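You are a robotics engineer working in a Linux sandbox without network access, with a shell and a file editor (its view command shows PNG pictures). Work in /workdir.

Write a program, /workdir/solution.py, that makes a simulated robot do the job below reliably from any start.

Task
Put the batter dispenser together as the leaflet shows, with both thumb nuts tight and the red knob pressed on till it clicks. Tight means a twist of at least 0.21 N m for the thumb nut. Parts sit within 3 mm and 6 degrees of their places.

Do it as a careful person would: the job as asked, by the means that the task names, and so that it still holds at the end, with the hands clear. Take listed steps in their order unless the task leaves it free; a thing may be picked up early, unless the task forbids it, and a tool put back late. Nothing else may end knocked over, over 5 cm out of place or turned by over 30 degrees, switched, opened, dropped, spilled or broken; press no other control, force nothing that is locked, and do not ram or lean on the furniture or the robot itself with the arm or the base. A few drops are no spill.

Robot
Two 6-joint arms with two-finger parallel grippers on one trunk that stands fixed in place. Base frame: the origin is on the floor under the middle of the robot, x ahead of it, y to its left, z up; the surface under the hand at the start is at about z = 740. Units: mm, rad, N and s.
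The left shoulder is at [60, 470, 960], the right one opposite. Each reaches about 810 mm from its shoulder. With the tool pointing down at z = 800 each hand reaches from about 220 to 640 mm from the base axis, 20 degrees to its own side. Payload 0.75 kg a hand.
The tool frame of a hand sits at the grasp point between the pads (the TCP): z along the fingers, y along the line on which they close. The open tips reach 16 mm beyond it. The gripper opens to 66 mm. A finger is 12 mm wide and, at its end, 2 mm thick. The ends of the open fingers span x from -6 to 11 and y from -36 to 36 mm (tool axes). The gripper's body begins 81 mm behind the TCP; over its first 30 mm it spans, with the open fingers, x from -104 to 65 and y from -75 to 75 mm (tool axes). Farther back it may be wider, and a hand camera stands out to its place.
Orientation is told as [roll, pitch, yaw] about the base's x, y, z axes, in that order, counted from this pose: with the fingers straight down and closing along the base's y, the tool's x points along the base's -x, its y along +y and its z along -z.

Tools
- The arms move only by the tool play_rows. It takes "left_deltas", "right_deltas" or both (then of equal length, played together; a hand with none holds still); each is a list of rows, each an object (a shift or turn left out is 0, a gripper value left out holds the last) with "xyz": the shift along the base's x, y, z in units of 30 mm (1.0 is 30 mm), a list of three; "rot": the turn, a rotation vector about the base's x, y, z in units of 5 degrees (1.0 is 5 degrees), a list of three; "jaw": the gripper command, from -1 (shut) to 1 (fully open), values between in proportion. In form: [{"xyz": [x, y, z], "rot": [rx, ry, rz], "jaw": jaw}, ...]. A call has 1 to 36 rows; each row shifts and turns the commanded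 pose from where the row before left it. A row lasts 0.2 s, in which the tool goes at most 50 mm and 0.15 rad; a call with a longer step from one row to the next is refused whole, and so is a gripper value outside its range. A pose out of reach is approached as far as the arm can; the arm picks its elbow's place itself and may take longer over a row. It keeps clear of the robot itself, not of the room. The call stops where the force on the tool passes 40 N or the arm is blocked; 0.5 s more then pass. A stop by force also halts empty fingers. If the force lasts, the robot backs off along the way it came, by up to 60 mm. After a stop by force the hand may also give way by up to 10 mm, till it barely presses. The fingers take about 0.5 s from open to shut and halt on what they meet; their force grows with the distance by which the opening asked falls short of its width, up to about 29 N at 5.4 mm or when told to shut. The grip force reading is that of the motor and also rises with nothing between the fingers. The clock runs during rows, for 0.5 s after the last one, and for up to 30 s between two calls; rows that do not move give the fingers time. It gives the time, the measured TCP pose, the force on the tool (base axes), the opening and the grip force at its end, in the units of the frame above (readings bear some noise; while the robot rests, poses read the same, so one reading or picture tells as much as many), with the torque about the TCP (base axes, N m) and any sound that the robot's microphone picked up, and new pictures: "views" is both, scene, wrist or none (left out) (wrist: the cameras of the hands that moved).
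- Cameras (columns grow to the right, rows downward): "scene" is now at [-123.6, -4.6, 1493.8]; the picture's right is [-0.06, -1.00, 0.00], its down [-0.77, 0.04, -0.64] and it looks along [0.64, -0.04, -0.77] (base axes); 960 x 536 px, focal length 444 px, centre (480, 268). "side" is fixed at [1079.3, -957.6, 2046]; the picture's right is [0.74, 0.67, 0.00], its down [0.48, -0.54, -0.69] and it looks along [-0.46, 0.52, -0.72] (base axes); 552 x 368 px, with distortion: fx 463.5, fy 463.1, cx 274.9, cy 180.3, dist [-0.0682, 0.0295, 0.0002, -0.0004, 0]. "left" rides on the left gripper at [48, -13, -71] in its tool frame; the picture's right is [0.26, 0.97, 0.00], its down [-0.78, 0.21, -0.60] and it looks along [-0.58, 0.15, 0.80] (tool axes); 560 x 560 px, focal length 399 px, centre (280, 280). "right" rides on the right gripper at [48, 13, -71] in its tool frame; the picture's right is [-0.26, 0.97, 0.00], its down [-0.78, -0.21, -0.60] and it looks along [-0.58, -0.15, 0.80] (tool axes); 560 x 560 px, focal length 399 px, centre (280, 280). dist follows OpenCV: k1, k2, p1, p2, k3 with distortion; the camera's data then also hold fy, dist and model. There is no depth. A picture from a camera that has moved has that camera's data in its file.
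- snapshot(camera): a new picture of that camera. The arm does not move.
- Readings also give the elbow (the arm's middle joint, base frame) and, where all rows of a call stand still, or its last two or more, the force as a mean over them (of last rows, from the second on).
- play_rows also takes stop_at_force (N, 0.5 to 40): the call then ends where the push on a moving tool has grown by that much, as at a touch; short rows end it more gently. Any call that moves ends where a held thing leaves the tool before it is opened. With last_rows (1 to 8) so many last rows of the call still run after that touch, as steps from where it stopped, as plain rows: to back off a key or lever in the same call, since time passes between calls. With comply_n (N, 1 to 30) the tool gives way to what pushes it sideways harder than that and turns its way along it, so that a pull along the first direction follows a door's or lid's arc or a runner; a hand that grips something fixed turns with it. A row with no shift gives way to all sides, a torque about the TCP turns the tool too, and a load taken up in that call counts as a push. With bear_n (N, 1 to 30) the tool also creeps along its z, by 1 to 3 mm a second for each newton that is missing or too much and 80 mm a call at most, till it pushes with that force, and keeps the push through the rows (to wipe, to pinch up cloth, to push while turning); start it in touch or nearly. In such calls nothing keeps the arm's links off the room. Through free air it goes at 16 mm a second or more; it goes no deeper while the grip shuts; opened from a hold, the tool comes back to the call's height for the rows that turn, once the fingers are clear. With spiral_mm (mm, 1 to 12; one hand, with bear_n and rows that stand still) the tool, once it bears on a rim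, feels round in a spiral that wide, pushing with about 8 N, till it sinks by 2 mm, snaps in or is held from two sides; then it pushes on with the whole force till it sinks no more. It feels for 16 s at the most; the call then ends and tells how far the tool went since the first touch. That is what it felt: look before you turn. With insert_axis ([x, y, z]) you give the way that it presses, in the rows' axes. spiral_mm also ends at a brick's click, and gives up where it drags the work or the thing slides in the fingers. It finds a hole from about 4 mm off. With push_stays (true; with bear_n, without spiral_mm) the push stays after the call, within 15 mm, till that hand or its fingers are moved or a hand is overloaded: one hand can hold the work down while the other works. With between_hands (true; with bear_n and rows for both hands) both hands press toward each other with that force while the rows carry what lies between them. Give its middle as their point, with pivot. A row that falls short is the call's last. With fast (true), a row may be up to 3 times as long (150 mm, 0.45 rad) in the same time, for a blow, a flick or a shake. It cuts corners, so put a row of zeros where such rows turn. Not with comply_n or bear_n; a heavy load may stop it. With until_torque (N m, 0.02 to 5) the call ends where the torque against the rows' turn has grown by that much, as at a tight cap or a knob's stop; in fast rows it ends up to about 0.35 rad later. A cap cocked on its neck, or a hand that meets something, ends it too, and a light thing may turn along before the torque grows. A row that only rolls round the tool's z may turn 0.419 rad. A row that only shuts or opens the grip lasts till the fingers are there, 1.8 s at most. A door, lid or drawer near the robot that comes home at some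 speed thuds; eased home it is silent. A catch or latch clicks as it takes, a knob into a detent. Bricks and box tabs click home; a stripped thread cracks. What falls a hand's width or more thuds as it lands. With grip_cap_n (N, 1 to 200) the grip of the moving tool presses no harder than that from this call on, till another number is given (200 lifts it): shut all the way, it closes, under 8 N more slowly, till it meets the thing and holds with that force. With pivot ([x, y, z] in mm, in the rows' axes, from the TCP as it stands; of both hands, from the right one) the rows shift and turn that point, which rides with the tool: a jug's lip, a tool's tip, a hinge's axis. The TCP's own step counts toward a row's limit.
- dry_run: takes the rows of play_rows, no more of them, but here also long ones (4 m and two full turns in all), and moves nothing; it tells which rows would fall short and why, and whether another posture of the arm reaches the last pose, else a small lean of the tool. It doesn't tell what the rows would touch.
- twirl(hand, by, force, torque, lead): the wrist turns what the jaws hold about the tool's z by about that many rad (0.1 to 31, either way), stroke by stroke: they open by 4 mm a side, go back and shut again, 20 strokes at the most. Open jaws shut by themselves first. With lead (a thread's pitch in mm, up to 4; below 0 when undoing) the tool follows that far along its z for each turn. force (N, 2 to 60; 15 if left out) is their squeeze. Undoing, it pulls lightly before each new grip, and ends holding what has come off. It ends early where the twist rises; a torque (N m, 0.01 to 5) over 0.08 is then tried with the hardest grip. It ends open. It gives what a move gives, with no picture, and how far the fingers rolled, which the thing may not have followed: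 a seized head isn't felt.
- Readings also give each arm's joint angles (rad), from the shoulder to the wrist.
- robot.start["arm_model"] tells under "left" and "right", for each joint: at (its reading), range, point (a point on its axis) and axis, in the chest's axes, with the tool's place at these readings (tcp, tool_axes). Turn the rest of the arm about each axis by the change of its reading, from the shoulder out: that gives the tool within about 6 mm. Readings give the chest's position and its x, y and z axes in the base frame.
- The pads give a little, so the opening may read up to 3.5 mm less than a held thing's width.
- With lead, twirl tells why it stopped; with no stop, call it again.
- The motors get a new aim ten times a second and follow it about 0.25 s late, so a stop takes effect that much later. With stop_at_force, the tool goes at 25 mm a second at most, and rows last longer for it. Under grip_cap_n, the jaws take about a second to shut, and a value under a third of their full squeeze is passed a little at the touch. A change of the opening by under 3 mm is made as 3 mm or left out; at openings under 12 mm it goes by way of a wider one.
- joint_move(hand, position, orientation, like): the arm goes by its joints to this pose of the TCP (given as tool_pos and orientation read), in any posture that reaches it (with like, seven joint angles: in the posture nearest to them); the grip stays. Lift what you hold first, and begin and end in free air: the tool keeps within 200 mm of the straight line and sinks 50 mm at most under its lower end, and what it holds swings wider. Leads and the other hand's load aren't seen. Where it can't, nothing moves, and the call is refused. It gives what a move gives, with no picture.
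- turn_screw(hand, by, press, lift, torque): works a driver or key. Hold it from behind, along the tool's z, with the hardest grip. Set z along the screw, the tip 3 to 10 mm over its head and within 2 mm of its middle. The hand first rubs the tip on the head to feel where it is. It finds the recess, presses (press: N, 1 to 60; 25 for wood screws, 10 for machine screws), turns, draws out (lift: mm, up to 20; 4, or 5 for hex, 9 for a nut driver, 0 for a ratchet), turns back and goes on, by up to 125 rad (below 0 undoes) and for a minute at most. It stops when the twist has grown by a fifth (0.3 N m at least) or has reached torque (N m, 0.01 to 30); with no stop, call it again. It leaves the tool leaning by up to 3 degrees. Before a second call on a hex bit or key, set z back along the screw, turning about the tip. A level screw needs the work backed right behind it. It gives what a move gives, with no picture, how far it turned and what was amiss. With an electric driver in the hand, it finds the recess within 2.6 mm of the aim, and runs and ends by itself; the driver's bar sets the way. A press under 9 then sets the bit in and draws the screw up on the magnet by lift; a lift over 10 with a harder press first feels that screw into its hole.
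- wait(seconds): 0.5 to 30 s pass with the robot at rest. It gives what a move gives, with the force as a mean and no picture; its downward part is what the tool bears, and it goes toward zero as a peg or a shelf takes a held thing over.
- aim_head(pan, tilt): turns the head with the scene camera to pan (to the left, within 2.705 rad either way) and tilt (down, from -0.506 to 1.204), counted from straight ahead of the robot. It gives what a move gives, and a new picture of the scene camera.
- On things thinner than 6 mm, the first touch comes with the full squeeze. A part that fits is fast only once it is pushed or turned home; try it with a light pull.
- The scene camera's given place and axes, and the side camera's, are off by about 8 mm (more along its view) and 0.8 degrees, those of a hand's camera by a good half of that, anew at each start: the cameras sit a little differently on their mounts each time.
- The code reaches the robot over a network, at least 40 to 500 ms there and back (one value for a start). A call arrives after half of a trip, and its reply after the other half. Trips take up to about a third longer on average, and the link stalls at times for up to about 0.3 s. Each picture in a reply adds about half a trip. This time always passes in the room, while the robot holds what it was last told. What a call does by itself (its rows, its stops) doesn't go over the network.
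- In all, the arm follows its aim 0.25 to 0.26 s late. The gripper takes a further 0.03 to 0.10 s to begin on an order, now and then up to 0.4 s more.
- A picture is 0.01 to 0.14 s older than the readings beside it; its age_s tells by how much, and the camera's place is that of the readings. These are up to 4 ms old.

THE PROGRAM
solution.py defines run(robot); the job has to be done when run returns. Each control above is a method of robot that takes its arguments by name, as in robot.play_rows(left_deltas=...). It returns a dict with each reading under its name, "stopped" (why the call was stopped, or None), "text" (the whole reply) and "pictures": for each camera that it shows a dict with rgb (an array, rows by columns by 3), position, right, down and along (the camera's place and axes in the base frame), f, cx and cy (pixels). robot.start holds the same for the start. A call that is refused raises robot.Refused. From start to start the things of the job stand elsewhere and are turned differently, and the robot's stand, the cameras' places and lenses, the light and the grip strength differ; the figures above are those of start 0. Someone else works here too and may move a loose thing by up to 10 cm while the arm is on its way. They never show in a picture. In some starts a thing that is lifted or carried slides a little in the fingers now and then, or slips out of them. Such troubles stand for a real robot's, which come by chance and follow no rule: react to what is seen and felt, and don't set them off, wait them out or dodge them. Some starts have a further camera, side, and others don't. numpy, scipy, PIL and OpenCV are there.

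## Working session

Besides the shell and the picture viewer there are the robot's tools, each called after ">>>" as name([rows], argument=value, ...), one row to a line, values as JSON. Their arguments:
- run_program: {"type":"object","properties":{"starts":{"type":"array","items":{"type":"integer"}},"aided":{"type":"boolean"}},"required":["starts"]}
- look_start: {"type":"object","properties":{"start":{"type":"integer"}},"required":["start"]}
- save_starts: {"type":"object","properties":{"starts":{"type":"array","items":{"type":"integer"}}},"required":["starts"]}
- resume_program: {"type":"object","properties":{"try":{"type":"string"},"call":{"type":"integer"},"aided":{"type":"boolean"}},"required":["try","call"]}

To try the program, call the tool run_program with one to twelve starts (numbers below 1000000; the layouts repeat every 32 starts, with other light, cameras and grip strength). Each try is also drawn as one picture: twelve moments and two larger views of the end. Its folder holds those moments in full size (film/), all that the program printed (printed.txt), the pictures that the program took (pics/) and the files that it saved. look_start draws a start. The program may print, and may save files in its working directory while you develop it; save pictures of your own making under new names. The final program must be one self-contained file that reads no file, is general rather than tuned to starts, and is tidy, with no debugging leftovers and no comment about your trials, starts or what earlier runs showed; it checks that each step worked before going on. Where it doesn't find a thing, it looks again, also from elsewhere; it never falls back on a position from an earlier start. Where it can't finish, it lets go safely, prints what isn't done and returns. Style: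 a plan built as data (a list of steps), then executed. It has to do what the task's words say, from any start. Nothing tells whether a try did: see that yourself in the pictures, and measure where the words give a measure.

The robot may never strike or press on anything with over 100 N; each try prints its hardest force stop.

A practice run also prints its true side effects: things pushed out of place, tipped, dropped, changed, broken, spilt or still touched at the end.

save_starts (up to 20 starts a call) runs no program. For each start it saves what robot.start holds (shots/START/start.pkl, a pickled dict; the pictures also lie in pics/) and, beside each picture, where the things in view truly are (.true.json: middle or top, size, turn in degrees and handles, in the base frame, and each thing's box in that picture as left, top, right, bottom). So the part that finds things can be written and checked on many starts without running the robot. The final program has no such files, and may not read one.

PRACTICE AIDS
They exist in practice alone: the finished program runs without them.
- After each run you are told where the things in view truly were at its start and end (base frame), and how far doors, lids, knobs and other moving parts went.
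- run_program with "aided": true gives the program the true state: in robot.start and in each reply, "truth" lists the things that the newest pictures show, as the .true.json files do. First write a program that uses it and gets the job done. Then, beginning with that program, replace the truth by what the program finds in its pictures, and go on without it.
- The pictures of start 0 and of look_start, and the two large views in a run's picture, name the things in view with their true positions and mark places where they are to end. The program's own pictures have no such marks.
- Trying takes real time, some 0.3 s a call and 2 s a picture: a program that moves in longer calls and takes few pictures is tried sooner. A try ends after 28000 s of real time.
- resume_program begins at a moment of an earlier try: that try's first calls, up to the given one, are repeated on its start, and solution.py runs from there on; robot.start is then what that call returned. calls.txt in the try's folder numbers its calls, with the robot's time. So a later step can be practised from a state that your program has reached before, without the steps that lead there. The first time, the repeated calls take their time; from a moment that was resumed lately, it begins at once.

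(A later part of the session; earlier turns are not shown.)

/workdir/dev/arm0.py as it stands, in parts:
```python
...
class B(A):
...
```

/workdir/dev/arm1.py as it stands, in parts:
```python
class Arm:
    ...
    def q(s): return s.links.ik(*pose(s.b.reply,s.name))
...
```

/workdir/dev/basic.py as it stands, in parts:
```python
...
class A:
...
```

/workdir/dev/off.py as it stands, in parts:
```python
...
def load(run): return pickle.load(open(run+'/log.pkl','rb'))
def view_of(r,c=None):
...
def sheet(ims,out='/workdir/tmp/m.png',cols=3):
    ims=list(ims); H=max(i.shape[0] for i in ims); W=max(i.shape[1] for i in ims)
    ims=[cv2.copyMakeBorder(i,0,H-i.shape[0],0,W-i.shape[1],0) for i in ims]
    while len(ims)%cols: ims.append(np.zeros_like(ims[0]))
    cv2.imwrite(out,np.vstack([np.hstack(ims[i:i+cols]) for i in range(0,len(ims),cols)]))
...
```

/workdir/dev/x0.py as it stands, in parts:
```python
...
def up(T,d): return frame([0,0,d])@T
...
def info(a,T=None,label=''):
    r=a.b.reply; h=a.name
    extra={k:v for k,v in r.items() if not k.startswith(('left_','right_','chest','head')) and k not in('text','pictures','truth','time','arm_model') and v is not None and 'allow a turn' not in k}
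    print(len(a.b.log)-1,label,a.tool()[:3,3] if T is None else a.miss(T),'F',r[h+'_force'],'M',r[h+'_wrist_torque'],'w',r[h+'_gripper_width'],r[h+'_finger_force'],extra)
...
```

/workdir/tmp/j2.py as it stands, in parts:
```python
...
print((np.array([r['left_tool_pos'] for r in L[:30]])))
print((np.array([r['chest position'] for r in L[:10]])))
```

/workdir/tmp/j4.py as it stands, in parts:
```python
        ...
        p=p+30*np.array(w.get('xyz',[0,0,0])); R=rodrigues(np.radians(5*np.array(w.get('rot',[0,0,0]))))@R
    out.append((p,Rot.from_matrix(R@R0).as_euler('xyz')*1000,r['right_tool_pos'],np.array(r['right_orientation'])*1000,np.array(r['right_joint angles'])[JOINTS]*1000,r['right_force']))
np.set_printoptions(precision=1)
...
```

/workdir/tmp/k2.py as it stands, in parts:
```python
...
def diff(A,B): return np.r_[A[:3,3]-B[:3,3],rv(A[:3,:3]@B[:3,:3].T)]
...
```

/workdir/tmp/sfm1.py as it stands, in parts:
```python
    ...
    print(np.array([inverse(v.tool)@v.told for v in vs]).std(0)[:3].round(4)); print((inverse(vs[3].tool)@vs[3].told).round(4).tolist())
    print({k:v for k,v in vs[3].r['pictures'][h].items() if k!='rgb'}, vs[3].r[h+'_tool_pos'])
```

```bash
mkdir -p /workdir/src && cd /workdir && cat > src/10_base.py <<'E'
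"""Puts the batter dispenser together with two soft, uncalibrated arms.

The program first calibrates both arms from their hand cameras' pictures. It
then finds every part by fitting a model of its edges to those pictures, and
works through PLAN. Lengths are mm; a pose is a 4 x 4 matrix.
"""
import cv2
import numpy as np
from scipy import ndimage, sparse
from scipy.sparse.csgraph import connected_components
from scipy.spatial.transform import Rotation

HANDS = ("left", "right")
TABLE = 740.0
DOWN = np.diag([-1.0, 1.0, -1.0])
UP = np.array([0.0, 0.0, 1.0])
norm = np.linalg.norm


class Trouble(Exception):
    """A step did not go as it should."""


# ---------------------------------------------------------------- geometry

def frame(p=(0, 0, 0), R=None):
    """Pose(s) from position(s) and rotation(s)."""
    p = np.asarray(p, float)
    R = np.eye(3) if R is None else R
    T = np.zeros(np.broadcast_shapes(p.shape[:-1], R.shape[:-2]) + (4, 4))
    T[..., :3, :3], T[..., :3, 3], T[..., 3, 3] = R, p, 1
    return T


def inverse(T):
    R = np.swapaxes(T[..., :3, :3], -1, -2)
    return frame(-(R @ T[..., :3, 3:])[..., 0], R)


def carry(T, points):
    """The points, given in the frame(s) T, in T's parent frame."""
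    points = np.asarray(points, float)
    if points.ndim == 1:
        return T[..., :3, :3] @ points + T[..., :3, 3]
    return points @ np.swapaxes(T[..., :3, :3], -1, -2) + T[..., None, :3, 3]


def about(axis, angle):
    """Rotation(s) by angle (rad) about the axis 0, 1 or 2."""
    c, s = np.cos(angle), np.sin(angle)
    R = np.zeros(np.shape(angle) + (3, 3))
    i, j = (axis + 1) % 3, (axis + 2) % 3
    R[..., axis, axis] = 1
    R[..., i, i], R[..., i, j], R[..., j, i], R[..., j, j] = c, -s, s, c
    return R


def spin(degrees):
    return about(2, np.radians(degrees))


def turn(degrees):
    """Rotation from a rotation vector in degrees."""
    return cv2.Rodrigues(np.radians(np.asarray(degrees, float)))[0]


def turn_of(R):
    return np.degrees(Rotation.from_matrix(R).as_rotvec())


def unit(v):
    return v / (norm(v, axis=-1, keepdims=True) + 1e-12)


def nudge(T, x):
    """T shifted by x[:3] and turned by x[3:] about its own origin, in the parent's axes."""
    return frame(T[:3, 3] + x[:3], turn(x[3:]) @ T[:3, :3])


def gap(A, B):
    """The nudge that takes B to A."""
    return np.r_[A[:3, 3] - B[:3, 3], turn_of(A[:3, :3] @ B[:3, :3].T)]


def raised(T, dz):
    return frame([0, 0, dz]) @ T


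def pointing(heading, lean=0.0):
    """Tool axes with the fingers down, their tips leaning by `lean` toward `heading`."""
    return spin(heading) @ about(1, -np.radians(lean)) @ DOWN


def tilt_of(T):
    return np.degrees(np.arccos(np.clip(T[2, 2], -1, 1)))


def yaw_of(T):
    return np.degrees(np.arctan2(T[1, 0], T[0, 0]))


def grid(*axes):
    """Every combination of the given values, one to a row."""
    return np.stack(np.meshgrid(*axes, indexing="ij"), -1).reshape(-1, len(axes)).astype(float)


def read_pose(reply, hand):
    R = Rotation.from_euler("xyz", reply[hand + "_orientation"]).as_matrix()
    return frame(reply[hand + "_tool_pos"], R @ DOWN)


class Links:
    """An arm's kinematics as the motors read them, with the elbow up."""

    LOW = np.array([-2.0, -1.2, 0.5, -1.7, 0.3, -2.8])
    HIGH = np.array([2.0, 1.17, 2.7, 1.7, 2.1, 2.8])

    def __init__(self, start, hand):
        model = start["arm_model"][hand]
        shoulder, elbow, wrist = np.array(model["point"])[[1, 3, 5]]
        self.shoulder = shoulder + start["chest position"]
        self.upper, self.fore = norm(elbow - shoulder), norm(wrist - elbow)
        self.hand = norm(model["tcp"] - wrist)
        out = unit((wrist - shoulder)[:2]) @ (elbow - shoulder)[:2]
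        self.bend = np.arctan2(out, (elbow - shoulder)[2]) - model["at"][1]

    def chain(self, q):
        """Tool pose, elbow, wrist and the forearm's axes."""
        plane = about(2, q[..., 0])
        elbow = self.shoulder + self.upper * (plane @ about(1, q[..., 1] + self.bend))[..., 2]
        fore = plane @ about(1, q[..., 1] + q[..., 2])
        wrist = elbow + self.fore * fore[..., 2]
        R = fore @ about(2, q[..., 3]) @ about(1, q[..., 4]) @ about(2, q[..., 5])
        return frame(wrist + self.hand * R[..., 2], R), elbow, wrist, fore

    def pose(self, q):
        return self.chain(np.asarray(q, float))[0]

    def joints(self, T):
        """Joint angles for the pose(s); NaN where out of reach."""
        w = T[..., :3, 3] - self.hand * T[..., :3, 2] - self.shoulder
        out, high = np.hypot(w[..., 0], w[..., 1]), w[..., 2]
        a, b = self.upper, self.fore
        with np.errstate(invalid="ignore"):
            fold = np.arccos((out ** 2 + high ** 2 - a * a - b * b) / (2 * a * b))
        q1 = np.arctan2(w[..., 1], w[..., 0])
        q2 = np.arctan2(out, high) - np.arctan2(b * np.sin(fold), a + b * np.cos(fold)) - self.bend
        q3 = fold + self.bend
        M = np.swapaxes(about(2, q1) @ about(1, q2 + q3), -1, -2) @ T[..., :3, :3]
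        return np.stack([q1, q2, q3, np.arctan2(M[..., 1, 2], M[..., 0, 2]),
                         np.arccos(np.clip(M[..., 2, 2], -1, 1)),
                         np.arctan2(M[..., 2, 1], -M[..., 2, 0])], -1)

    def room(self, q):
        """How far (rad) the joints are inside their limits; negative where they are not."""
        return np.nan_to_num(np.minimum(q - self.LOW, self.HIGH - q).min(-1), nan=-1)

E
cat > tmp/c1.py <<'E'
import os; os.environ['OMP_NUM_THREADS']='1'; os.environ['OPENBLAS_NUM_THREADS']='1'
exec(open('src/10_base.py').read())
import pickle,time,sys
np.set_printoptions(suppress=True,precision=2,linewidth=200)
d=pickle.load(open('tmp/cal_006_start1.pkl','rb')); print(d[0] if len(str(d[0]))<1500 else type(d[0]), type(d[1]))
d=pickle.load(open('tmp/cal_006_start22.pkl','rb')); print(d[0] if len(str(d[0]))<1500 else type(d[0]), type(d[1]))
E
python3 tmp/c1.py; cat tmp/k2.py | head -50
```

```text
<class 'list'> <class 'dict'>
<class 'list'> <class 'dict'>
exec(open('dev/off.py').read()); exec(open('dev/arm0.py').read())
from scipy.optimize import least_squares
import sys,glob
st=pickle.load(open('shots/1/start.pkl','rb')); K={h:Links(st,h) for h in SH}
def diff(A,B): return np.r_[A[:3,3]-B[:3,3],rv(A[:3,:3]@B[:3,:3].T)]
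def jac(K,q):
    p,R=K.fk(q)[:2]; J=[]
    for j in range(6):
        p2,R2=K.fk(q+1e-5*np.eye(6)[j])[:2]; J.append(np.r_[p2-p,logrot(R2@R.T)]/1e-5)
    return np.array(J).T
import itertools
data={}
for f in sorted(glob.glob('tmp/cal_*.pkl')):
    out,D=pickle.load(open(f,'rb'))
    for h in SH:
        us=[u for u in out if u['hand']==h]; data[f,h]=us
def model(u,z):
    p,R=K[u['hand']].fk(u['q']+np.radians(z[:6]))[:2]
    return frame(p,R)@inverse(u['tool'])@u['told']@nudge(np.eye(4),z[6:12])
if __name__=='__main__':
  W,H=330,200; rows=[]
  for (f,h),us in data.items():
    z=least_squares(lambda z:np.r_[np.concatenate([diff(u['cam'],model(u,z))/[2,2,2,.5,.5,.5] for u in us]),z/([3]*6+[4]*3+[.5]*3)],np.zeros(12),loss='cauchy').x
    res=np.array([diff(u['cam'],model(u,z)) for u in us]); print(f,h,z,'\n rms',1.48*np.median(abs(res),0),np.median([u['sd'] for u in us],0))
    dq=[]
    for u in us:
        Tt=u['cam']@inverse(nudge(np.eye(4),z[6:12]))@inverse(u['told'])@u['tool']
        dq.append(np.degrees(K[h].ik(Tt[:3,3],Tt[:3,:3])-u['q']))
    dq=np.array(dq); Q=np.array([u['q'] for u in us]); E=np.array([u['aim']-u['q'] for u in us])
    row=[]
    for j in range(6):
        im=np.full((H,W-50,3),255,np.uint8)
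        for g in range(-5,6): cv2.line(im,(0,H//2+g*20),(W,H//2+g*20),(220,220,220) if g else (120,120,120),1)
        for q,d,e in zip(Q[:,j],dq[:,j],E[:,j]):
            cv2.circle(im,(int(10+(q-Q[:,j].min())/np.ptp(Q[:,j])*(W-70)),int(H/2-d*20)),3,(0,0,255) if e>np.median(E[:,j]) else (255,0,0),-1)
        cv2.putText(im,f'j{j+1} {Q[:,j].min():.1f}..{Q[:,j].max():.1f}',(3,14),0,.5,(0,0,0)); cv2.rectangle(im,(0,0),(W-51,H-1),(0,0,0))
        row.append(im)
    rows.append(np.hstack(row))
  cv2.imwrite('tmp/m.png',np.vstack(rows))
```

```bash
cd /workdir; cat tmp/fing.py | head -40; python3 - <<'E'
exec(open('dev/off.py').read())
L=load('runs/006_start22')
ims=[view_of(r).rgb[:,:,::-1] for r in L if r['tag']=='jaw']
print([(r['left_gripper_width'],r['right_gripper_width']) for r in L if r['tag']=='jaw'])
ims=[(255*(i/255.)**.6).astype(np.uint8) for i in ims]
sheet([ims[4],ims[1],ims[3],ims[9],ims[6],ims[8]])
E
```

```text
import pickle,cv2,numpy as np
out=[]
for h in('left','right'):
    ims=[pickle.load(open(f'shots/{s}/start.pkl','rb'))['pictures'][h]['rgb'] for s in range(32)]
    m=np.mean([im.astype(float) for im in ims],0)
    m=(np.clip(m/255,0,1)**0.5*255).astype(np.uint8)
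    a=(np.clip(ims[7]/255,0,1)**0.45*255).astype(np.uint8)
    out.append(np.hstack([m,a,(np.clip(ims[12]/255,0,1)**0.45*255).astype(np.uint8)])[:,:,::-1])
cv2.imwrite('tmp/m.png',np.vstack(out))
[(49.9, 66.1), (33.1, 66.1), (17.1, 66.1), (0.0, 66.1), (65.8, 66.1), (65.8, 49.9), (65.8, 33.1), (65.8, 17.1), (65.8, 0.0), (65.8, 65.8)]
```

View /workdir/tmp/m.png

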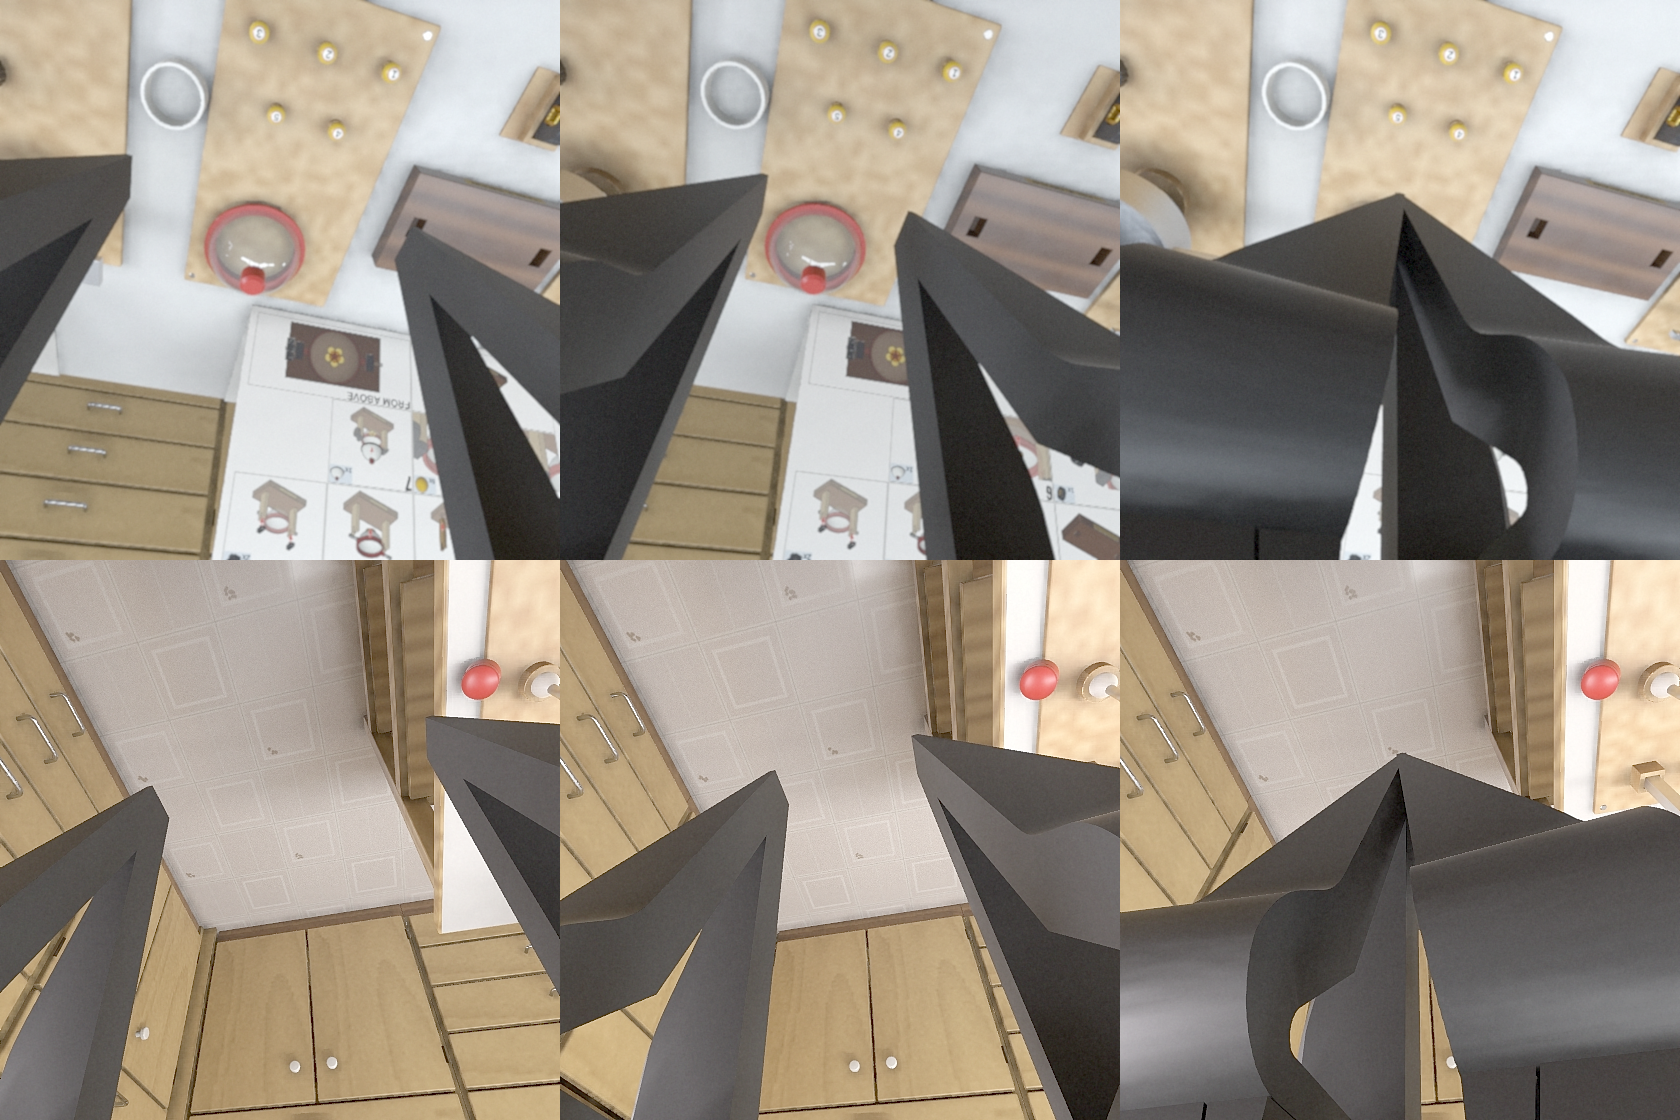

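```bash
cd /workdir; cat > src/30_view.py <<'E'
# ---------------------------------------------------------------- pictures

FINGER = np.array([(x * half, out, z) for x in (-1, 1)
                   for half, out, z in [(2.5, 0, 17), (2.5, 2, 17), (7, 0, 6), (19, 0, -48), (14, 27, -48)]], float)


class View:
    """A hand camera's picture, with the joint angles at which it was taken."""

    def __init__(self, reply, arm):
        picture = reply["pictures"][arm.name]
        self.arm, self.rgb, self.f = arm, picture["rgb"], picture["f"]
        self.centre = np.array([picture["cx"], picture["cy"]]) - 0.5
        axes = np.c_[picture["right"], picture["down"], picture["along"]]
        tool = read_pose(reply, arm.name)
        self.q = arm.links.joints(tool)
        self.mount = inverse(tool) @ frame(picture["position"], Rotation.from_matrix(axes).as_matrix())
        self.opening = reply[arm.name + "_gripper_width"]
        self.soft = cv2.GaussianBlur(self.rgb.astype(np.float32), (0, 0), 0.7)
        self.locate()

    def locate(self):
        """Works out the camera's pose and what the fingers hide, by the arm's present calibration."""
        self.tool, self.camera = self.arm.place(self.q), self.arm.camera(self.q, self.mount)
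        self.eye = self.camera[:3, 3]
        hidden = np.zeros(self.rgb.shape[:2], np.uint8)
        for side in (-1, 1):
            corners = (FINGER + [0, self.opening / 2, 0]) * [1, side, 1]
            hull = cv2.convexHull(self.project(carry(self.tool, corners)).astype(np.int32))
            cv2.fillConvexPoly(hidden, hull, 1)
        self.free = cv2.dilate(hidden, np.ones((13, 13), np.uint8)) == 0

    def project(self, points):
        Q = (points - self.eye) @ self.camera[:3, :3]
        return self.f * Q[..., :2] / np.maximum(Q[..., 2:], 1e-3) + self.centre

    def rays(self, pixels):
        flat = (np.asarray(pixels, float) - self.centre) / self.f
        return unit(np.concatenate([flat, np.ones_like(flat[..., :1])], -1)) @ self.camera[:3, :3].T

    def shows(self, pixels, margin=3):
        size = np.array(self.free.shape[::-1])
        inside = ((pixels > margin) & (pixels < size - 1 - margin)).all(-1)
        at = np.where(inside[..., None], pixels, 0).astype(int)
        return inside & self.free[at[..., 1], at[..., 0]]

E
cat > src/35_calib.py <<'E'
# ---------------------------------------------------------------- calibration

def feature_tracks(views):
    """Spots seen in several views: for each sighting its track, its view and its ray in the camera."""
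    sift, matcher = cv2.SIFT_create(900, contrastThreshold=0.012), cv2.BFMatcher()
    spots, marks = [], []
    for view in views:
        mask = ndimage.binary_erosion(view.free, iterations=8).astype(np.uint8)
        keys, described = sift.detectAndCompute(cv2.cvtColor(view.rgb, cv2.COLOR_RGB2GRAY), mask)
        spots.append(np.array([k.pt for k in keys]).reshape(-1, 2) - 0.25)
        marks.append(np.sqrt(described / described.sum(1, keepdims=True)) if keys else None)
    first = np.cumsum([0] + [len(s) for s in spots])
    links = [np.zeros((0, 2), int)]
    for i, a in enumerate(views):
        for j, b in enumerate(views[:i]):
            if min(len(spots[i]), len(spots[j])) < 12:
                continue
            pairs = np.array([(m.queryIdx, m.trainIdx) for m, n in matcher.knnMatch(marks[i], marks[j], k=2)
                              if m.distance < 0.78 * n.distance], int).reshape(-1, 2)
            u, v = spots[i][pairs[:, 0]], spots[j][pairs[:, 1]]
            ra, rb = a.rays(u), b.rays(v)
            near = abs(np.cross(ra, rb) @ (a.eye - b.eye)) < 0.2 * norm(a.eye - b.eye) + 15
            if near.sum() < 12:
                continue
            good = cv2.findEssentialMat((u[near] - a.centre) / a.f, (v[near] - b.centre) / b.f,
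                                        np.eye(3), cv2.RANSAC, 0.999, 1 / a.f)[1]
            if good is not None and good.sum() >= max(12, 0.35 * near.sum()):
                links.append(pairs[near][good[:, 0] > 0] + [first[i], first[j]])
    links = np.vstack(links)
    track = connected_components(sparse.coo_matrix((np.ones(len(links)), links.T), (first[-1],) * 2))[1]
    seen_in = np.repeat(np.arange(len(views)), np.diff(first))
    _, which, twice = np.unique(track * len(views) + seen_in, return_inverse=True, return_counts=True)
    keep = twice[which] == 1
    keep &= np.bincount(track, keep)[track] >= 2
    rays = np.vstack([view.rays(s) @ view.camera[:3, :3] for view, s in zip(views, spots)])
    return np.unique(track[keep], return_inverse=True)[1], seen_in[keep], rays[keep]


def calibrate(views, arms):
    """Finds the arms' errors (see Arm.error) under which all rays to a spot meet.

    Gives the spots that agree, and how many sightings of them each arm has.
    """
    track, seen_in, rays = feature_tracks(views)
    gather = sparse.csr_matrix((np.ones(len(track)), (track, np.arange(len(track)))))
    spread = np.r_[np.tile(Arm.ERROR_SPREAD, len(arms))]

    def cameras(x):
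        for arm, error in zip(arms, x.reshape(len(arms), -1)):
            arm.error = error.copy()
        return np.array([view.arm.camera(view.q, view.mount) for view in views])

    def misses(poses, weight):
        eye, axes = poses[seen_in, :3, 3], poses[seen_in, :3, :3]
        way = (axes @ rays[..., None])[..., 0]
        across = (np.eye(3) - way[:, :, None] * way[:, None]) * weight[:, None, None]
        A = (gather @ across.reshape(-1, 9)).reshape(-1, 3, 3) + 1e-9 * np.eye(3)
        points = np.linalg.solve(A, (gather @ (across @ eye[..., None])[..., 0])[..., None])[..., 0]
        Q = ((points[track] - eye)[:, None] @ axes)[:, 0]
        return views[0].f * (unit(Q) - rays), points, Q[:, 2]

    x, weight = np.concatenate([arm.error for arm in arms]), np.ones(len(track))
    crowd = np.minimum(1, 40 / np.bincount(seen_in)[seen_in])
    for scale in (30, 20, 12, 8, 5, 3, 2, 1.5, 1, 1, 1, 1):
        poses = cameras(x)
        for _ in range(2):
            miss, points, depth = misses(poses, weight)
            weight = ((depth > 60) & (depth < 2500)) / (1 + (norm(miss, axis=1) / scale) ** 2) + 1e-6
        miss = misses(poses, weight)[0]
        J = np.stack([(misses(cameras(x + 1e-3 * step), weight)[0] - miss).ravel() / 1e-3
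                      for step in np.eye(len(x))], 1)
        w = np.repeat(weight * crowd, 3) / max(1, scale / 4) ** 2
        H = J.T @ (w[:, None] * J) + np.diag(spread ** -2)
        x = x - np.linalg.solve(H, J.T @ (w * miss.ravel()) + x / spread ** 2)
    miss, points, _ = misses(cameras(x), weight)
    good = norm(miss, axis=1) < 1.5
    calibrate.debug = (np.sqrt(np.diag(np.linalg.inv(H))), np.median(norm(miss, axis=1)), np.bincount(seen_in[good]))
    return points[gather @ good >= 3], [sum(views[i].arm is arm for i in seen_in[good]) for arm in arms]

E
cat > tmp/c2.py <<'E'
import os; os.environ['OMP_NUM_THREADS']='1'; os.environ['OPENBLAS_NUM_THREADS']='1'
for f in('10_base','30_view','35_calib'): exec(open(f'src/{f}.py').read())
import pickle,time,sys
np.set_printoptions(suppress=True,precision=2,linewidth=200)
class Arm:
    ERROR_SPREAD=np.array([.5,.5,.5,2,2,2.5, 3,3,3, 2.7,2.7,2.7,.3,.3,.3])
    def __init__(s,start,h): s.name=h; s.links=Links(start,h); s.error=np.zeros(15)
    def place(s,q): return frame(s.error[6:9])@s.links.pose(q+np.radians(s.error[:6]))
    def camera(s,q,mount): return s.place(q)@nudge(mount,s.error[9:])
def dec(r):
    r=dict(r); r['pictures']={c:{**p,'rgb':cv2.imdecode(p['rgb'],1)[:,:,::-1].copy()} for c,p in r['pictures'].items()}; return r
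if __name__=='__main__':
  for run in('006_start1','006_start22'):
    L=pickle.load(open(f'runs/{run}/log.pkl','rb'))
    for sel in(slice(0,26),slice(0,42,2),slice(0,10),slice(10,20),slice(0,42,4)):
        arms=[Arm(L[0],h) for h in HANDS]; views=[]
        for a in arms: views+=[View(dec(r),a) for r in [r for r in L if r['tag']=='cal' and a.name in r['pictures']][sel]]
        t=time.time(); P,n=calibrate(views,arms)
        z=P[(abs(P[:,2]-748)<12)&(P[:,0]<600),2]; hh,e=np.histogram(z,np.arange(736,760,.5))
        print(run,sel,len(P),n,round(time.time()-t,1),'med',round(calibrate.debug[1],2),'board z',e[hh.argmax()]+.25,np.median(z).round(2))
        for a,sd in zip(arms,calibrate.debug[0].reshape(2,-1)): print('   ',a.error)
    print('sd  ',sd)
E
python3 tmp/c2.py; head -3 dev/x0.py
```

```text
006_start1 slice(0, 26, None) 1554 [6045, 6072] 40.6 med 0.33 board z 747.25 748.67
    [-0.07 -0.2  -0.29 -1.45 -3.55  3.05 -0.95 -0.59 -0.83 -2.9  -0.98  2.43  0.06  0.28  0.06]
    [-0.36 -0.26  0.28 -0.97 -0.84  1.7   0.95  0.59  0.83 -3.45  1.01 -0.65  0.35  0.4   0.  ]
006_start1 slice(0, 42, 2) 1140 [4526, 4105] 24.1 med 0.31 board z 747.25 748.08
    [-0.03 -0.19 -0.23 -1.41 -3.6   3.05 -1.01 -1.22  0.38 -2.81 -1.41  2.71  0.01  0.31  0.07]
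    [-0.44 -0.24  0.19 -0.99 -0.75  1.65  1.01  1.22 -0.38 -3.23  0.65 -1.27  0.31  0.34  0.01]
006_start1 slice(0, 10, None) 440 [1857, 1601] 7.6 med 0.65 board z 737.25 746.12
    [  7.51   2.08   0.12  -1.76  -3.68   3.67 -37.48  -4.37  11.68  -6.27  -0.57  -3.14   0.95   0.49   0.05]
    [  5.56  -0.6    0.54  -0.85  -1.04   1.63  56.03  18.36 -11.45  -1.32   3.     4.43   0.65   0.09   0.  ]
006_start1 slice(10, 20, None) 481 [1436, 2048] 6.1 med 0.22 board z 750.75 751.42
    [-0.11 -0.2  -0.62 -1.44 -3.11  3.02 -0.89 -0.68 -1.33 -2.66 -0.8   1.27  0.09  0.2   0.06]
    [-0.3  -0.32  0.25 -1.   -0.8   1.68  0.89  0.68  1.33 -3.32  0.59 -1.19  0.34  0.36  0.01]
006_start1 slice(0, 42, 4) 531 [2085, 1923] 7.7 med 0.24 board z 747.25 749.2
    [-0.02 -0.18 -0.26 -1.38 -3.58  3.02 -1.02 -1.69  0.14 -2.92 -1.03  2.03  0.03  0.32  0.06]
    [-0.45 -0.19  0.15 -1.02 -0.74  1.65  1.02  1.69 -0.14 -3.42  0.48 -1.75  0.3   0.35  0.01]
sd   [0.23 0.16 0.11 0.03 0.07 0.33 2.73 2.24 2.45 0.51 0.73 1.25 0.06 0.1  0.3 ]
006_start22 slice(0, 26, None) 1706 [5801, 7160] 33.8 med 0.35 board z 746.25 746.42
    [-0.01  0.21  0.5   0.59  0.23  0.36  0.87 -1.47 -0.32 -2.58  2.47  2.29 -0.23  0.17 -0.01]
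    [ 0.41  0.28  0.33 -0.89 -0.67 -1.25 -0.88  1.47  0.32 -1.32 -2.45 -0.11  0.33 -0.12 -0.  ]
006_start22 slice(0, 42, 2) 1221 [4495, 4358] 18.6 med 0.3 board z 746.25 746.69
    [-0.01  0.22  0.47  0.57  0.24  0.38  0.91 -1.03 -0.   -2.57  2.58  2.13 -0.2   0.21 -0.01]
    [ 0.43  0.25  0.33 -0.91 -0.7  -1.21 -0.92  1.01 -0.   -1.38 -2.11 -0.34  0.35 -0.08 -0.  ]
006_start22 slice(0, 10, None) 681 [1944, 2771] 5.1 med 0.28 board z 746.75 746.71
    [-0.06  0.31  0.23  0.57  0.46  0.5   0.93 -0.74  0.39 -0.77  3.12  1.8  -0.15  0.08 -0.03]
    [ 0.49  0.1   0.32 -0.92 -0.64 -1.22 -0.93  0.74 -0.39 -1.17 -2.39  0.6   0.33 -0.15 -0.  ]
006_start22 slice(10, 20, None) 504 [1711, 1947] 6.7 med 0.21 board z 744.75 746.46
    [ 0.05  0.26  0.54  0.56  0.23  0.39  0.95 -1.81 -0.64 -2.57  2.75  1.88 -0.17  0.13 -0.02]
    [ 0.38  0.3   0.36 -0.88 -0.7  -1.23 -0.95  1.81  0.64 -1.39 -2.09  0.33  0.35 -0.11 -0.  ]
006_start22 slice(0, 42, 4) 467 [1960, 1668] 6.5 med 0.25 board z 747.25 747.17
    [-0.02  0.15  0.47  0.6   0.27  0.41  0.92 -1.   -0.58 -2.35  2.82  2.3  -0.2   0.16 -0.02]
    [ 0.44  0.27  0.28 -0.9  -0.68 -1.15 -0.92  1.    0.58 -1.41 -1.87 -0.13  0.38 -0.07 -0.  ]
sd   [0.22 0.14 0.12 0.04 0.11 0.31 2.73 2.26 2.39 0.5  0.51 0.87 0.06 0.08 0.3 ]
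ERR={1:{'left':[0.51,-0.25,-0.2,-1.95,-3.5,3.04,-10.39,0.49,0.02],'right':[0.21,0.2,0.11,-1.03,-0.8,1.58,-1.9,1.66,0.87]},
     22:{'left':[-0.24,0.26,0.29,0.86,0.29,0.23,3.47,-0.87,0.57],'right':[0.19,-0.05,0.49,-1.03,-0.77,-1.28,-0.73,2.31,0.7]}}
def setup(robot,n=1):
```

```bash
cd /workdir; cat > tmp/c3.py <<'E'
__name__='x'; exec(open('tmp/c2.py').read())
ft=feature_tracks; cache={}
def feature_tracks(views):
    if key not in cache: cache[key]=ft(views)
    return cache[key]
def lever(links,q):
    T,E,W,F=links.chain(q); A=about(2,q[0]); G=F@about(2,q[3]); R=T[:3,:3]
    ax=np.array([[0,0,1],A[:,1],A[:,1],F[:,2],G[:,1],R[:,2]]); pt=np.array([links.shoulder,links.shoulder,E,W,W,W])
    tq=lambda p:-np.cross(ax,p-pt)[:,2]
    m=[(.8,(links.shoulder+E)/2,2),(.6,(E+W)/2,3),(.9,W+80*R[:,2],6)]
    return sum(w*tq(p)*(np.arange(6)<n) for w,p,n in m)/100
class Arm2(Arm):
    def __init__(s,start,h): s.name=h; s.links=Links(start,h); s.error=np.zeros(len(Arm.ERROR_SPREAD))
    def place(s,q):
        e=s.error; g=lever(s.links,q); d=e[:6]+e[15:21]*g+e[21:27]*np.tanh(g/.05)+e[27:33]*s.way.get(q.tobytes(),0)
        return frame(e[6:9])@s.links.pose(q+np.radians(d))
    def camera(s,q,mount): return s.place(q)@nudge(mount,s.error[9:15])
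for run in('006_start1','006_start22'):
    L=pickle.load(open(f'runs/{run}/log.pkl','rb')); key=run
    for name,sh,fl,bl,wy in(('plain',0,0,0,0),('shift',1,0,0,0),('flex',0,1,0,0),('way',0,0,0,1),('all',0,1,1,1)):
        Arm.ERROR_SPREAD=np.r_[.5,.5,.5,2,2,2.5,[3*sh]*3,2.7,2.7,2.7,.3,.3,.3,[.5*fl]*6,[.2*bl]*6,[.2*wy]*6]+1e-4
        arms=[Arm2(L[0],h) for h in HANDS]; views=[]
        for a in arms:
            a.way={}
            for r in [r for r in L if r['tag']=='cal' and a.name in r['pictures']][::2]:
                v=View(dec(r),a); views.append(v); i=[k for k,u in enumerate(L) if u is r][0]
                a.way[v.q.tobytes()]=np.sign(r['aim'][a.name]-L[i-1]['aim'][a.name])
        t=time.time(); P,n=calibrate(views,arms)
        z=P[(abs(P[:,2]-748)<3)&(P[:,0]<600),2]
        print(run,name,len(P),n,round(time.time()-t,1),'med',round(calibrate.debug[1],3),'board z',np.median(z).round(2))
        for a in arms: print('   ',*[e for e in np.split(a.error,[6,9,15,21,27]) if abs(e).max()>.003])
E
python3 tmp/c3.py
```

```text
006_start1 plain 1136 [4520, 4094] 29.9 med 0.306 board z 748.18
    [-0.23 -0.29 -0.21 -1.42 -3.61  3.04] [-2.74 -1.54  2.8  -0.    0.29  0.07]
    [-0.43 -0.3   0.2  -1.   -0.75  1.68] [-3.16  0.84 -1.05  0.33  0.32  0.01]
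006_start1 shift 1140 [4526, 4105] 7.1 med 0.306 board z 747.67
    [-0.03 -0.19 -0.23 -1.41 -3.6   3.05] [-1.01 -1.22  0.38] [-2.81 -1.41  2.71  0.01  0.31  0.07]
    [-0.44 -0.24  0.19 -0.99 -0.75  1.65] [ 1.01  1.22 -0.38] [-3.23  0.65 -1.27  0.31  0.34  0.01]
006_start1 flex 611 [3994, 1852] 7.1 med 0.959 board z 746.7
    [-1.22 -0.16 -0.59 -1.5  -3.92  3.21] [-5.48 -0.8   6.43  0.15  0.89  0.07] [0.   0.08 0.32 1.03 0.6  0.  ]
    [-0.24 -4.32 -3.14 -0.64 -1.25  2.45] [-16.5    3.57  -8.97   1.47   3.66  -0.98] [ 0.    0.56  1.69 -0.12  0.1   0.  ]
006_start1 way 1138 [4526, 4099] 7.4 med 0.302 board z 748.06
    [-0.24 -0.27 -0.25 -1.41 -3.57  3.03] [-2.64 -1.54  3.07  0.01  0.27  0.07] [ 0.   -0.01 -0.01 -0.01 -0.   -0.01]
    [-0.43 -0.3   0.19 -1.   -0.75  1.7 ] [-3.09  0.91 -0.8   0.34  0.32  0.01] [ 0.   -0.01 -0.    0.   -0.    0.01]
006_start1 all 669 [4364, 1461] 7.7 med 0.965 board z 746.83
    [-2.37  0.26 -1.01 -1.44 -3.33  3.11] [-2.93  0.43  4.42  0.3   0.27  0.05] [ 0.   -0.    0.21 -0.02  0.04  0.  ] [ 0.    0.04 -0.16  0.18 -0.02  0.  ] [ 0.01 -0.02  0.    0.05 -0.01 -0.03]
    [-0.12 -3.72 -5.   -0.57 -1.65  3.73] [ -7.79   8.09 -14.53   1.06   1.19   0.04] [ 0.    0.56  2.62 -1.42 -0.33  0.  ] [ 0.   -0.6  -0.8   0.63 -0.92  0.  ] [ 0.02  1.16  2.09  0.28  0.28 -0.12]
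006_start22 plain 1219 [4488, 4360] 26.6 med 0.304 board z 747.0
    [0.01 0.16 0.48 0.57 0.23 0.36] [-2.52  2.5   2.25 -0.21  0.2  -0.01]
    [ 0.63  0.17  0.34 -0.91 -0.7  -1.2 ] [-1.26 -2.01 -0.1   0.36 -0.09 -0.  ]
006_start22 shift 1221 [4495, 4358] 7.7 med 0.301 board z 746.78
    [-0.01  0.22  0.47  0.57  0.24  0.38] [ 0.91 -1.03 -0.  ] [-2.57  2.58  2.13 -0.2   0.21 -0.01]
    [ 0.43  0.25  0.33 -0.91 -0.7  -1.21] [-0.92  1.01 -0.  ] [-1.38 -2.11 -0.34  0.35 -0.08 -0.  ]
006_start22 flex 1221 [4495, 4355] 7.9 med 0.298 board z 746.9
    [0.04 0.35 0.37 0.57 0.27 0.35] [-2.4   2.49  1.88 -0.21  0.18 -0.01] [ 0.   -0.01  0.   -0.03 -0.12  0.  ]
    [ 0.62  0.21  0.41 -0.91 -0.72 -1.2 ] [-1.28 -1.92  0.24  0.37 -0.09 -0.  ] [ 0.   -0.   -0.03  0.    0.12  0.  ]
006_start22 way 1222 [4494, 4358] 7.4 med 0.297 board z 746.84
    [0.03 0.21 0.46 0.57 0.22 0.36] [-2.68  2.53  1.98 -0.2   0.22 -0.01] [-0.   -0.01 -0.01  0.01 -0.01 -0.01]
    [ 0.63  0.18  0.33 -0.91 -0.72 -1.19] [-1.42 -2.06  0.12  0.35 -0.07  0.  ] [-0.01 -0.   -0.    0.   -0.01 -0.01]
006_start22 all 1216 [4492, 4328] 7.5 med 0.293 board z 746.72
    [0.05 0.31 0.31 0.56 0.25 0.36] [-2.57  2.51  1.9  -0.21  0.19 -0.01] [ 0.   -0.01  0.01 -0.13 -0.04  0.  ] [ 0.    0.05  0.05  0.03 -0.01  0.  ] [-0.   -0.01 -0.01  0.01 -0.01 -0.01]
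    [ 0.62  0.23  0.37 -0.92 -0.72 -1.19] [-1.37 -1.96  0.31  0.36 -0.1  -0.  ] [ 0.   -0.01 -0.04 -0.05  0.08  0.  ] [0.   0.04 0.06 0.03 0.01 0.  ] [-0.01  0.   -0.    0.01 -0.01 -0.01]
```

```bash
cd /workdir; cat > src/35_calib.py <<'E'
# ---------------------------------------------------------------- calibration

def shared_spots(a, b):
    """Rays, each in its camera's axes, to up to 60 spots that two views share."""
    (u, marks_a), (v, marks_b) = a.features(), b.features()
    if min(len(u), len(v)) < 12:
        return np.zeros((0, 6))
    distance = np.sqrt(np.maximum(2 - 2 * marks_a @ marks_b.T, 0))
    best, second = np.partition(distance, 1)[:, :2].T
    match = distance.argmin(1)
    keep = (best < 0.8 * second) & (distance.argmin(0)[match] == np.arange(len(u)))
    u, v, base = u[keep], v[match[keep]], a.eye - b.eye
    keep = abs(np.cross(a.rays(u), b.rays(v)) @ base) < 0.2 * norm(base) + 15
    u, v = u[keep], v[keep]
    if len(u) < 12 or norm(base) < 30:
        return np.zeros((0, 6))
    good = cv2.findEssentialMat((u - a.centre) / a.f, (v - b.centre) / b.f, np.eye(3), cv2.RANSAC, 0.999, 1 / a.f)[1]
    if good is None or good.sum() < max(12, 0.35 * len(u)):
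        return np.zeros((0, 6))
    rays = np.c_[a.rays(u) @ a.camera[:3, :3], b.rays(v) @ b.camera[:3, :3]][good[:, 0] > 0]
    return rays[np.random.default_rng(0).permutation(len(rays))[:60]]


def calibrate(views, arms):
    """Finds the arms' errors (see Arm.error) under which the two rays to each spot meet.

    Gives how uncertain each error remains, as a share of its spread beforehand.
    """
    found = [(i, j, shared_spots(views[i], views[j])) for i in range(len(views)) for j in range(i)]
    one, two = np.repeat([pair[:2] for pair in found], [len(pair[2]) for pair in found], 0).T
    rays = np.vstack([pair[2] for pair in found])
    spread = np.tile(Arm.ERROR_SPREAD, len(arms))

    def misses(x):
        for arm, error in zip(arms, x.reshape(len(arms), -1)):
            arm.error = error.copy()
        poses = np.array([view.arm.camera(view.q, view.mount) for view in views])
        a = (poses[one, :3, :3] @ rays[:, :3, None])[..., 0]
        b = (poses[two, :3, :3] @ rays[:, 3:, None])[..., 0]
        base = poses[one, :3, 3] - poses[two, :3, 3]
        across_a, across_b = np.cross(base, a), np.cross(base, b)
        return views[0].f * (across_a * b).sum(1) / np.hypot(norm(across_a, axis=1), norm(across_b, axis=1))

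    x = np.concatenate([arm.error for arm in arms])
    for scale in (20, 12, 8, 5, 3, 2, 1.5, 1, 0.7, 0.7, 0.7):
        miss = misses(x)
        J = np.stack([(misses(x + 1e-3 * step) - miss) / 1e-3 for step in np.eye(len(x))], 1)
        weight = 0.1 / max(1, scale) ** 2 / (1 + (miss / scale) ** 2)
        H = J.T @ (weight[:, None] * J) + np.diag(spread ** -2)
        x = x - np.linalg.solve(H, J.T @ (weight * miss) + x / spread ** 2)
    calibrate.debug = np.median(abs(misses(x))), len(rays)
    misses(x)
    for view in views:
        view.locate()
    return np.sqrt(np.diag(np.linalg.inv(H))) / spread

E
python3 - <<'E'
s=open('/workdir/src/30_view.py').read()
s=s.replace("        self.locate()\n\n","        self.spots = None\n        self.locate()\n\n",1)
s=s.rstrip()+'''

    def features(self):
        """Pixels and descriptions of the picture's distinct spots."""
        if self.spots is None:
            mask = ndimage.binary_erosion(self.free, iterations=8).astype(np.uint8)
            sift = cv2.SIFT_create(900, contrastThreshold=0.012)
            keys, marks = sift.detectAndCompute(cv2.cvtColor(self.rgb, cv2.COLOR_RGB2GRAY), mask)
            marks = np.sqrt(marks / marks.sum(1, keepdims=True)) if keys else None
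            self.spots = np.array([key.pt for key in keys]).reshape(-1, 2) - 0.25, marks
        return self.spots

'''
open('/workdir/src/30_view.py','w').write(s)
E
cat > tmp/c2.py <<'E'
import os; os.environ['OMP_NUM_THREADS']='1'; os.environ['OPENBLAS_NUM_THREADS']='1'
for f in('10_base','30_view','35_calib'): exec(open(f'src/{f}.py').read())
import pickle,time,sys
np.set_printoptions(suppress=True,precision=2,linewidth=200)
class Arm:
    ERROR_SPREAD=np.array([.4,.4,.4,2,2,2.5, 2.7,2.7,2.7,.3,.3,.3])
    def __init__(s,start,h): s.name=h; s.links=Links(start,h); s.error=np.zeros(12)
    def place(s,q): return s.links.pose(q+np.radians(s.error[:6]))
    def camera(s,q,mount): return s.place(q)@nudge(mount,s.error[6:])
def dec(r):
    r=dict(r); r['pictures']={c:{**p,'rgb':cv2.imdecode(p['rgb'],1)[:,:,::-1].copy()} for c,p in r['pictures'].items()}; return r
if __name__=='__main__':
  for run in('006_start1','006_start22'):
    L=pickle.load(open(f'runs/{run}/log.pkl','rb'))
    for sel in(slice(0,42),slice(0,42,2),slice(0,10),slice(10,20),slice(0,42,4),slice(1,42,4)):
        arms=[Arm(L[0],h) for h in HANDS]; views=[]
        for a in arms: views+=[View(dec(r),a) for r in [r for r in L if r['tag']=='cal' and a.name in r['pictures']][sel]]
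        t=time.time(); sd=calibrate(views,arms)
        print(run,sel,round(time.time()-t,1),'med',calibrate.debug)
        for a in arms: print('   ',a.error)
    print('sd  ',sd[:12]*Arm.ERROR_SPREAD)
E
python3 tmp/c2.py
```

```text
006_start1 slice(0, 42, None) 80.5 med (np.float64(0.22557741448704902), 68400)
    [-0.25 -0.25 -0.22 -1.41 -3.58  2.99 -2.85 -1.36  2.45  0.02  0.31  0.08]
    [-0.41 -0.34  0.22 -0.98 -0.75  1.71 -3.5   0.86 -0.87  0.33  0.41  0.01]
006_start1 slice(0, 42, 2) 20.5 med (np.float64(0.21931029522260784), 16879)
    [-0.21 -0.32 -0.17 -1.42 -3.59  3.05 -2.47 -1.71  3.34 -0.03  0.25  0.07]
    [-0.38 -0.3   0.2  -0.99 -0.75  1.66 -3.34  0.53 -1.1   0.32  0.37  0.01]
006_start1 slice(0, 10, None) 6.7 med (np.float64(0.20555811112728928), 5386)
    [-0.27 -0.3   0.01 -1.44 -3.71  2.98 -2.39 -1.37  3.01  0.01  0.19  0.07]
    [-0.33 -0.4   0.17 -0.92 -0.59  1.63 -2.71  0.51  1.    0.3   0.25  0.01]
006_start1 slice(10, 20, None) 5.2 med (np.float64(0.2104035998674077), 3604)
    [-0.23 -0.1  -0.46 -1.51 -3.28  3.14 -2.22 -0.79  1.14  0.09  0.13  0.06]
    [-0.35 -0.26  0.2  -1.04 -0.77  1.61 -2.67  0.04 -1.46  0.26  0.21  0.02]
006_start1 slice(0, 42, 4) 6.5 med (np.float64(0.20042635776259785), 5463)
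    [-0.26 -0.32 -0.2  -1.38 -3.56  2.98 -2.42 -1.28  2.88 -0.    0.25  0.06]
    [-0.37 -0.28  0.16 -1.01 -0.73  1.61 -3.21  0.33 -1.23  0.28  0.31  0.01]
006_start1 slice(1, 42, 4) 6.3 med (np.float64(0.2209349186686559), 4866)
    [-0.28 -0.25 -0.21 -1.41 -3.5   2.99 -2.58 -0.8   2.71  0.08  0.24  0.06]
    [-0.27 -0.35  0.17 -0.99 -0.66  1.69 -3.28 -0.45 -0.52  0.19  0.39  0.02]
sd   [0.09 0.16 0.21 0.06 0.21 0.33 0.82 0.74 1.28 0.09 0.13 0.3 ]
006_start22 slice(0, 42, None) 65.1 med (np.float64(0.2382293980497421), 54504)
    [ 0.01  0.14  0.52  0.58  0.23  0.33 -2.53  2.28  2.49 -0.25  0.16 -0.01]
    [ 0.65  0.17  0.35 -0.91 -0.72 -1.2  -1.38 -2.24 -0.13  0.35 -0.09 -0.01]
006_start22 slice(0, 42, 2) 16.6 med (np.float64(0.2112751546496319), 15808)
    [ 0.    0.15  0.49  0.57  0.23  0.36 -2.6   2.27  2.53 -0.24  0.21 -0.01]
    [ 0.6   0.18  0.33 -0.9  -0.7  -1.22 -1.1  -1.9  -0.01  0.35 -0.08 -0.  ]
006_start22 slice(0, 10, None) 4.3 med (np.float64(0.2041202338961469), 5840)
    [-0.04  0.18  0.36  0.62  0.32  0.35 -2.6   2.55  2.13 -0.24  0.14 -0.01]
    [ 0.62  0.12  0.17 -0.93 -0.5  -1.22 -1.41 -2.19  0.19  0.35 -0.11 -0.  ]
006_start22 slice(10, 20, None) 5.6 med (np.float64(0.21751011265029283), 3402)
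    [ 0.08  0.16  0.4   0.58  0.36  0.36 -2.17  2.07  1.69 -0.24  0.19 -0.01]
    [ 0.59  0.14  0.16 -0.85 -0.52 -1.32 -1.23 -1.5   0.15  0.36 -0.07 -0.01]
006_start22 slice(0, 42, 4) 4.9 med (np.float64(0.23576783347549612), 3666)
    [-0.01  0.16  0.38  0.61  0.3   0.38 -2.38  2.64  2.16 -0.23  0.2  -0.01]
    [ 0.56  0.14  0.27 -0.89 -0.66 -1.2  -0.91 -1.69 -0.09  0.36 -0.07 -0.  ]
006_start22 slice(1, 42, 4) 5.0 med (np.float64(0.24768470788669136), 2793)
    [ 0.12  0.15  0.37  0.55  0.43  0.45 -2.63  2.55  0.79 -0.16  0.11 -0.01]
    [ 0.59  0.08  0.15 -0.91 -0.47 -1.21 -1.6  -1.42 -0.23  0.35 -0.13 -0.01]
sd   [0.12 0.19 0.22 0.07 0.19 0.34 1.   0.8  1.77 0.1  0.18 0.3 ]
```

```bash
cd /workdir; cat > tmp/v1.py <<'E'
__name__='x'; exec(open('tmp/c2.py').read())
L=pickle.load(open('runs/005_start1/log.pkl','rb'))
arms={h:Arm(L[0],h) for h in HANDS}
arms['left'].error=np.array([-0.25,-0.25,-0.22,-1.41,-3.58,2.99,-2.85,-1.36,2.45,0.02,0.31,0.08])
arms['right'].error=np.array([-0.41,-0.34,0.22,-0.98,-0.75,1.71,-3.5,0.86,-0.87,0.33,0.41,0.01])
views=[View(dec(r),arms[h]) for r in L[1:] for h in HANDS if h in r['pictures']]
T={}
for t in L[0]['truth']: T.setdefault(t['name'],t)
def crop(v,p,r,n=270):
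    u=v.project(np.array(p,float)); s=r*v.f/norm(v.eye-p)
    up=v.project(np.array(p,float)+[0,0,5])-u; a=np.arctan2(up[0],-up[1]); c,sn=np.cos(a),np.sin(a); k=2*s/n
    M=np.array([[c*k,-sn*k,0],[sn*k,c*k,0]]); M[:,2]=u-M[:,:2]@[n/2,n/2]
    return cv2.warpAffine(v.rgb[:,:,::-1],M,(n,n),flags=cv2.INTER_CUBIC|cv2.WARP_INVERSE_MAP)
if len(sys.argv)>1:
  rows=[]
  for n,r in(('coil spring',24),('portion ring',22),('thumb nut',22),('lift knob',24),('drip catcher',38)):
    p=np.array(T[n]['centre']); vs=sorted([v for v in views if v.shows(v.project(p[None]),30)[0]],key=lambda v:norm(v.eye-p))[:6]
    ims=[crop(v,p,r) for v in vs]; ims+=[ims[0]*0]*(6-len(ims)); rows.append(np.hstack(ims))
  cv2.imwrite('tmp/m.png',np.vstack(rows))
E
python3 tmp/v1.py 1
```

```text
(no output)
```

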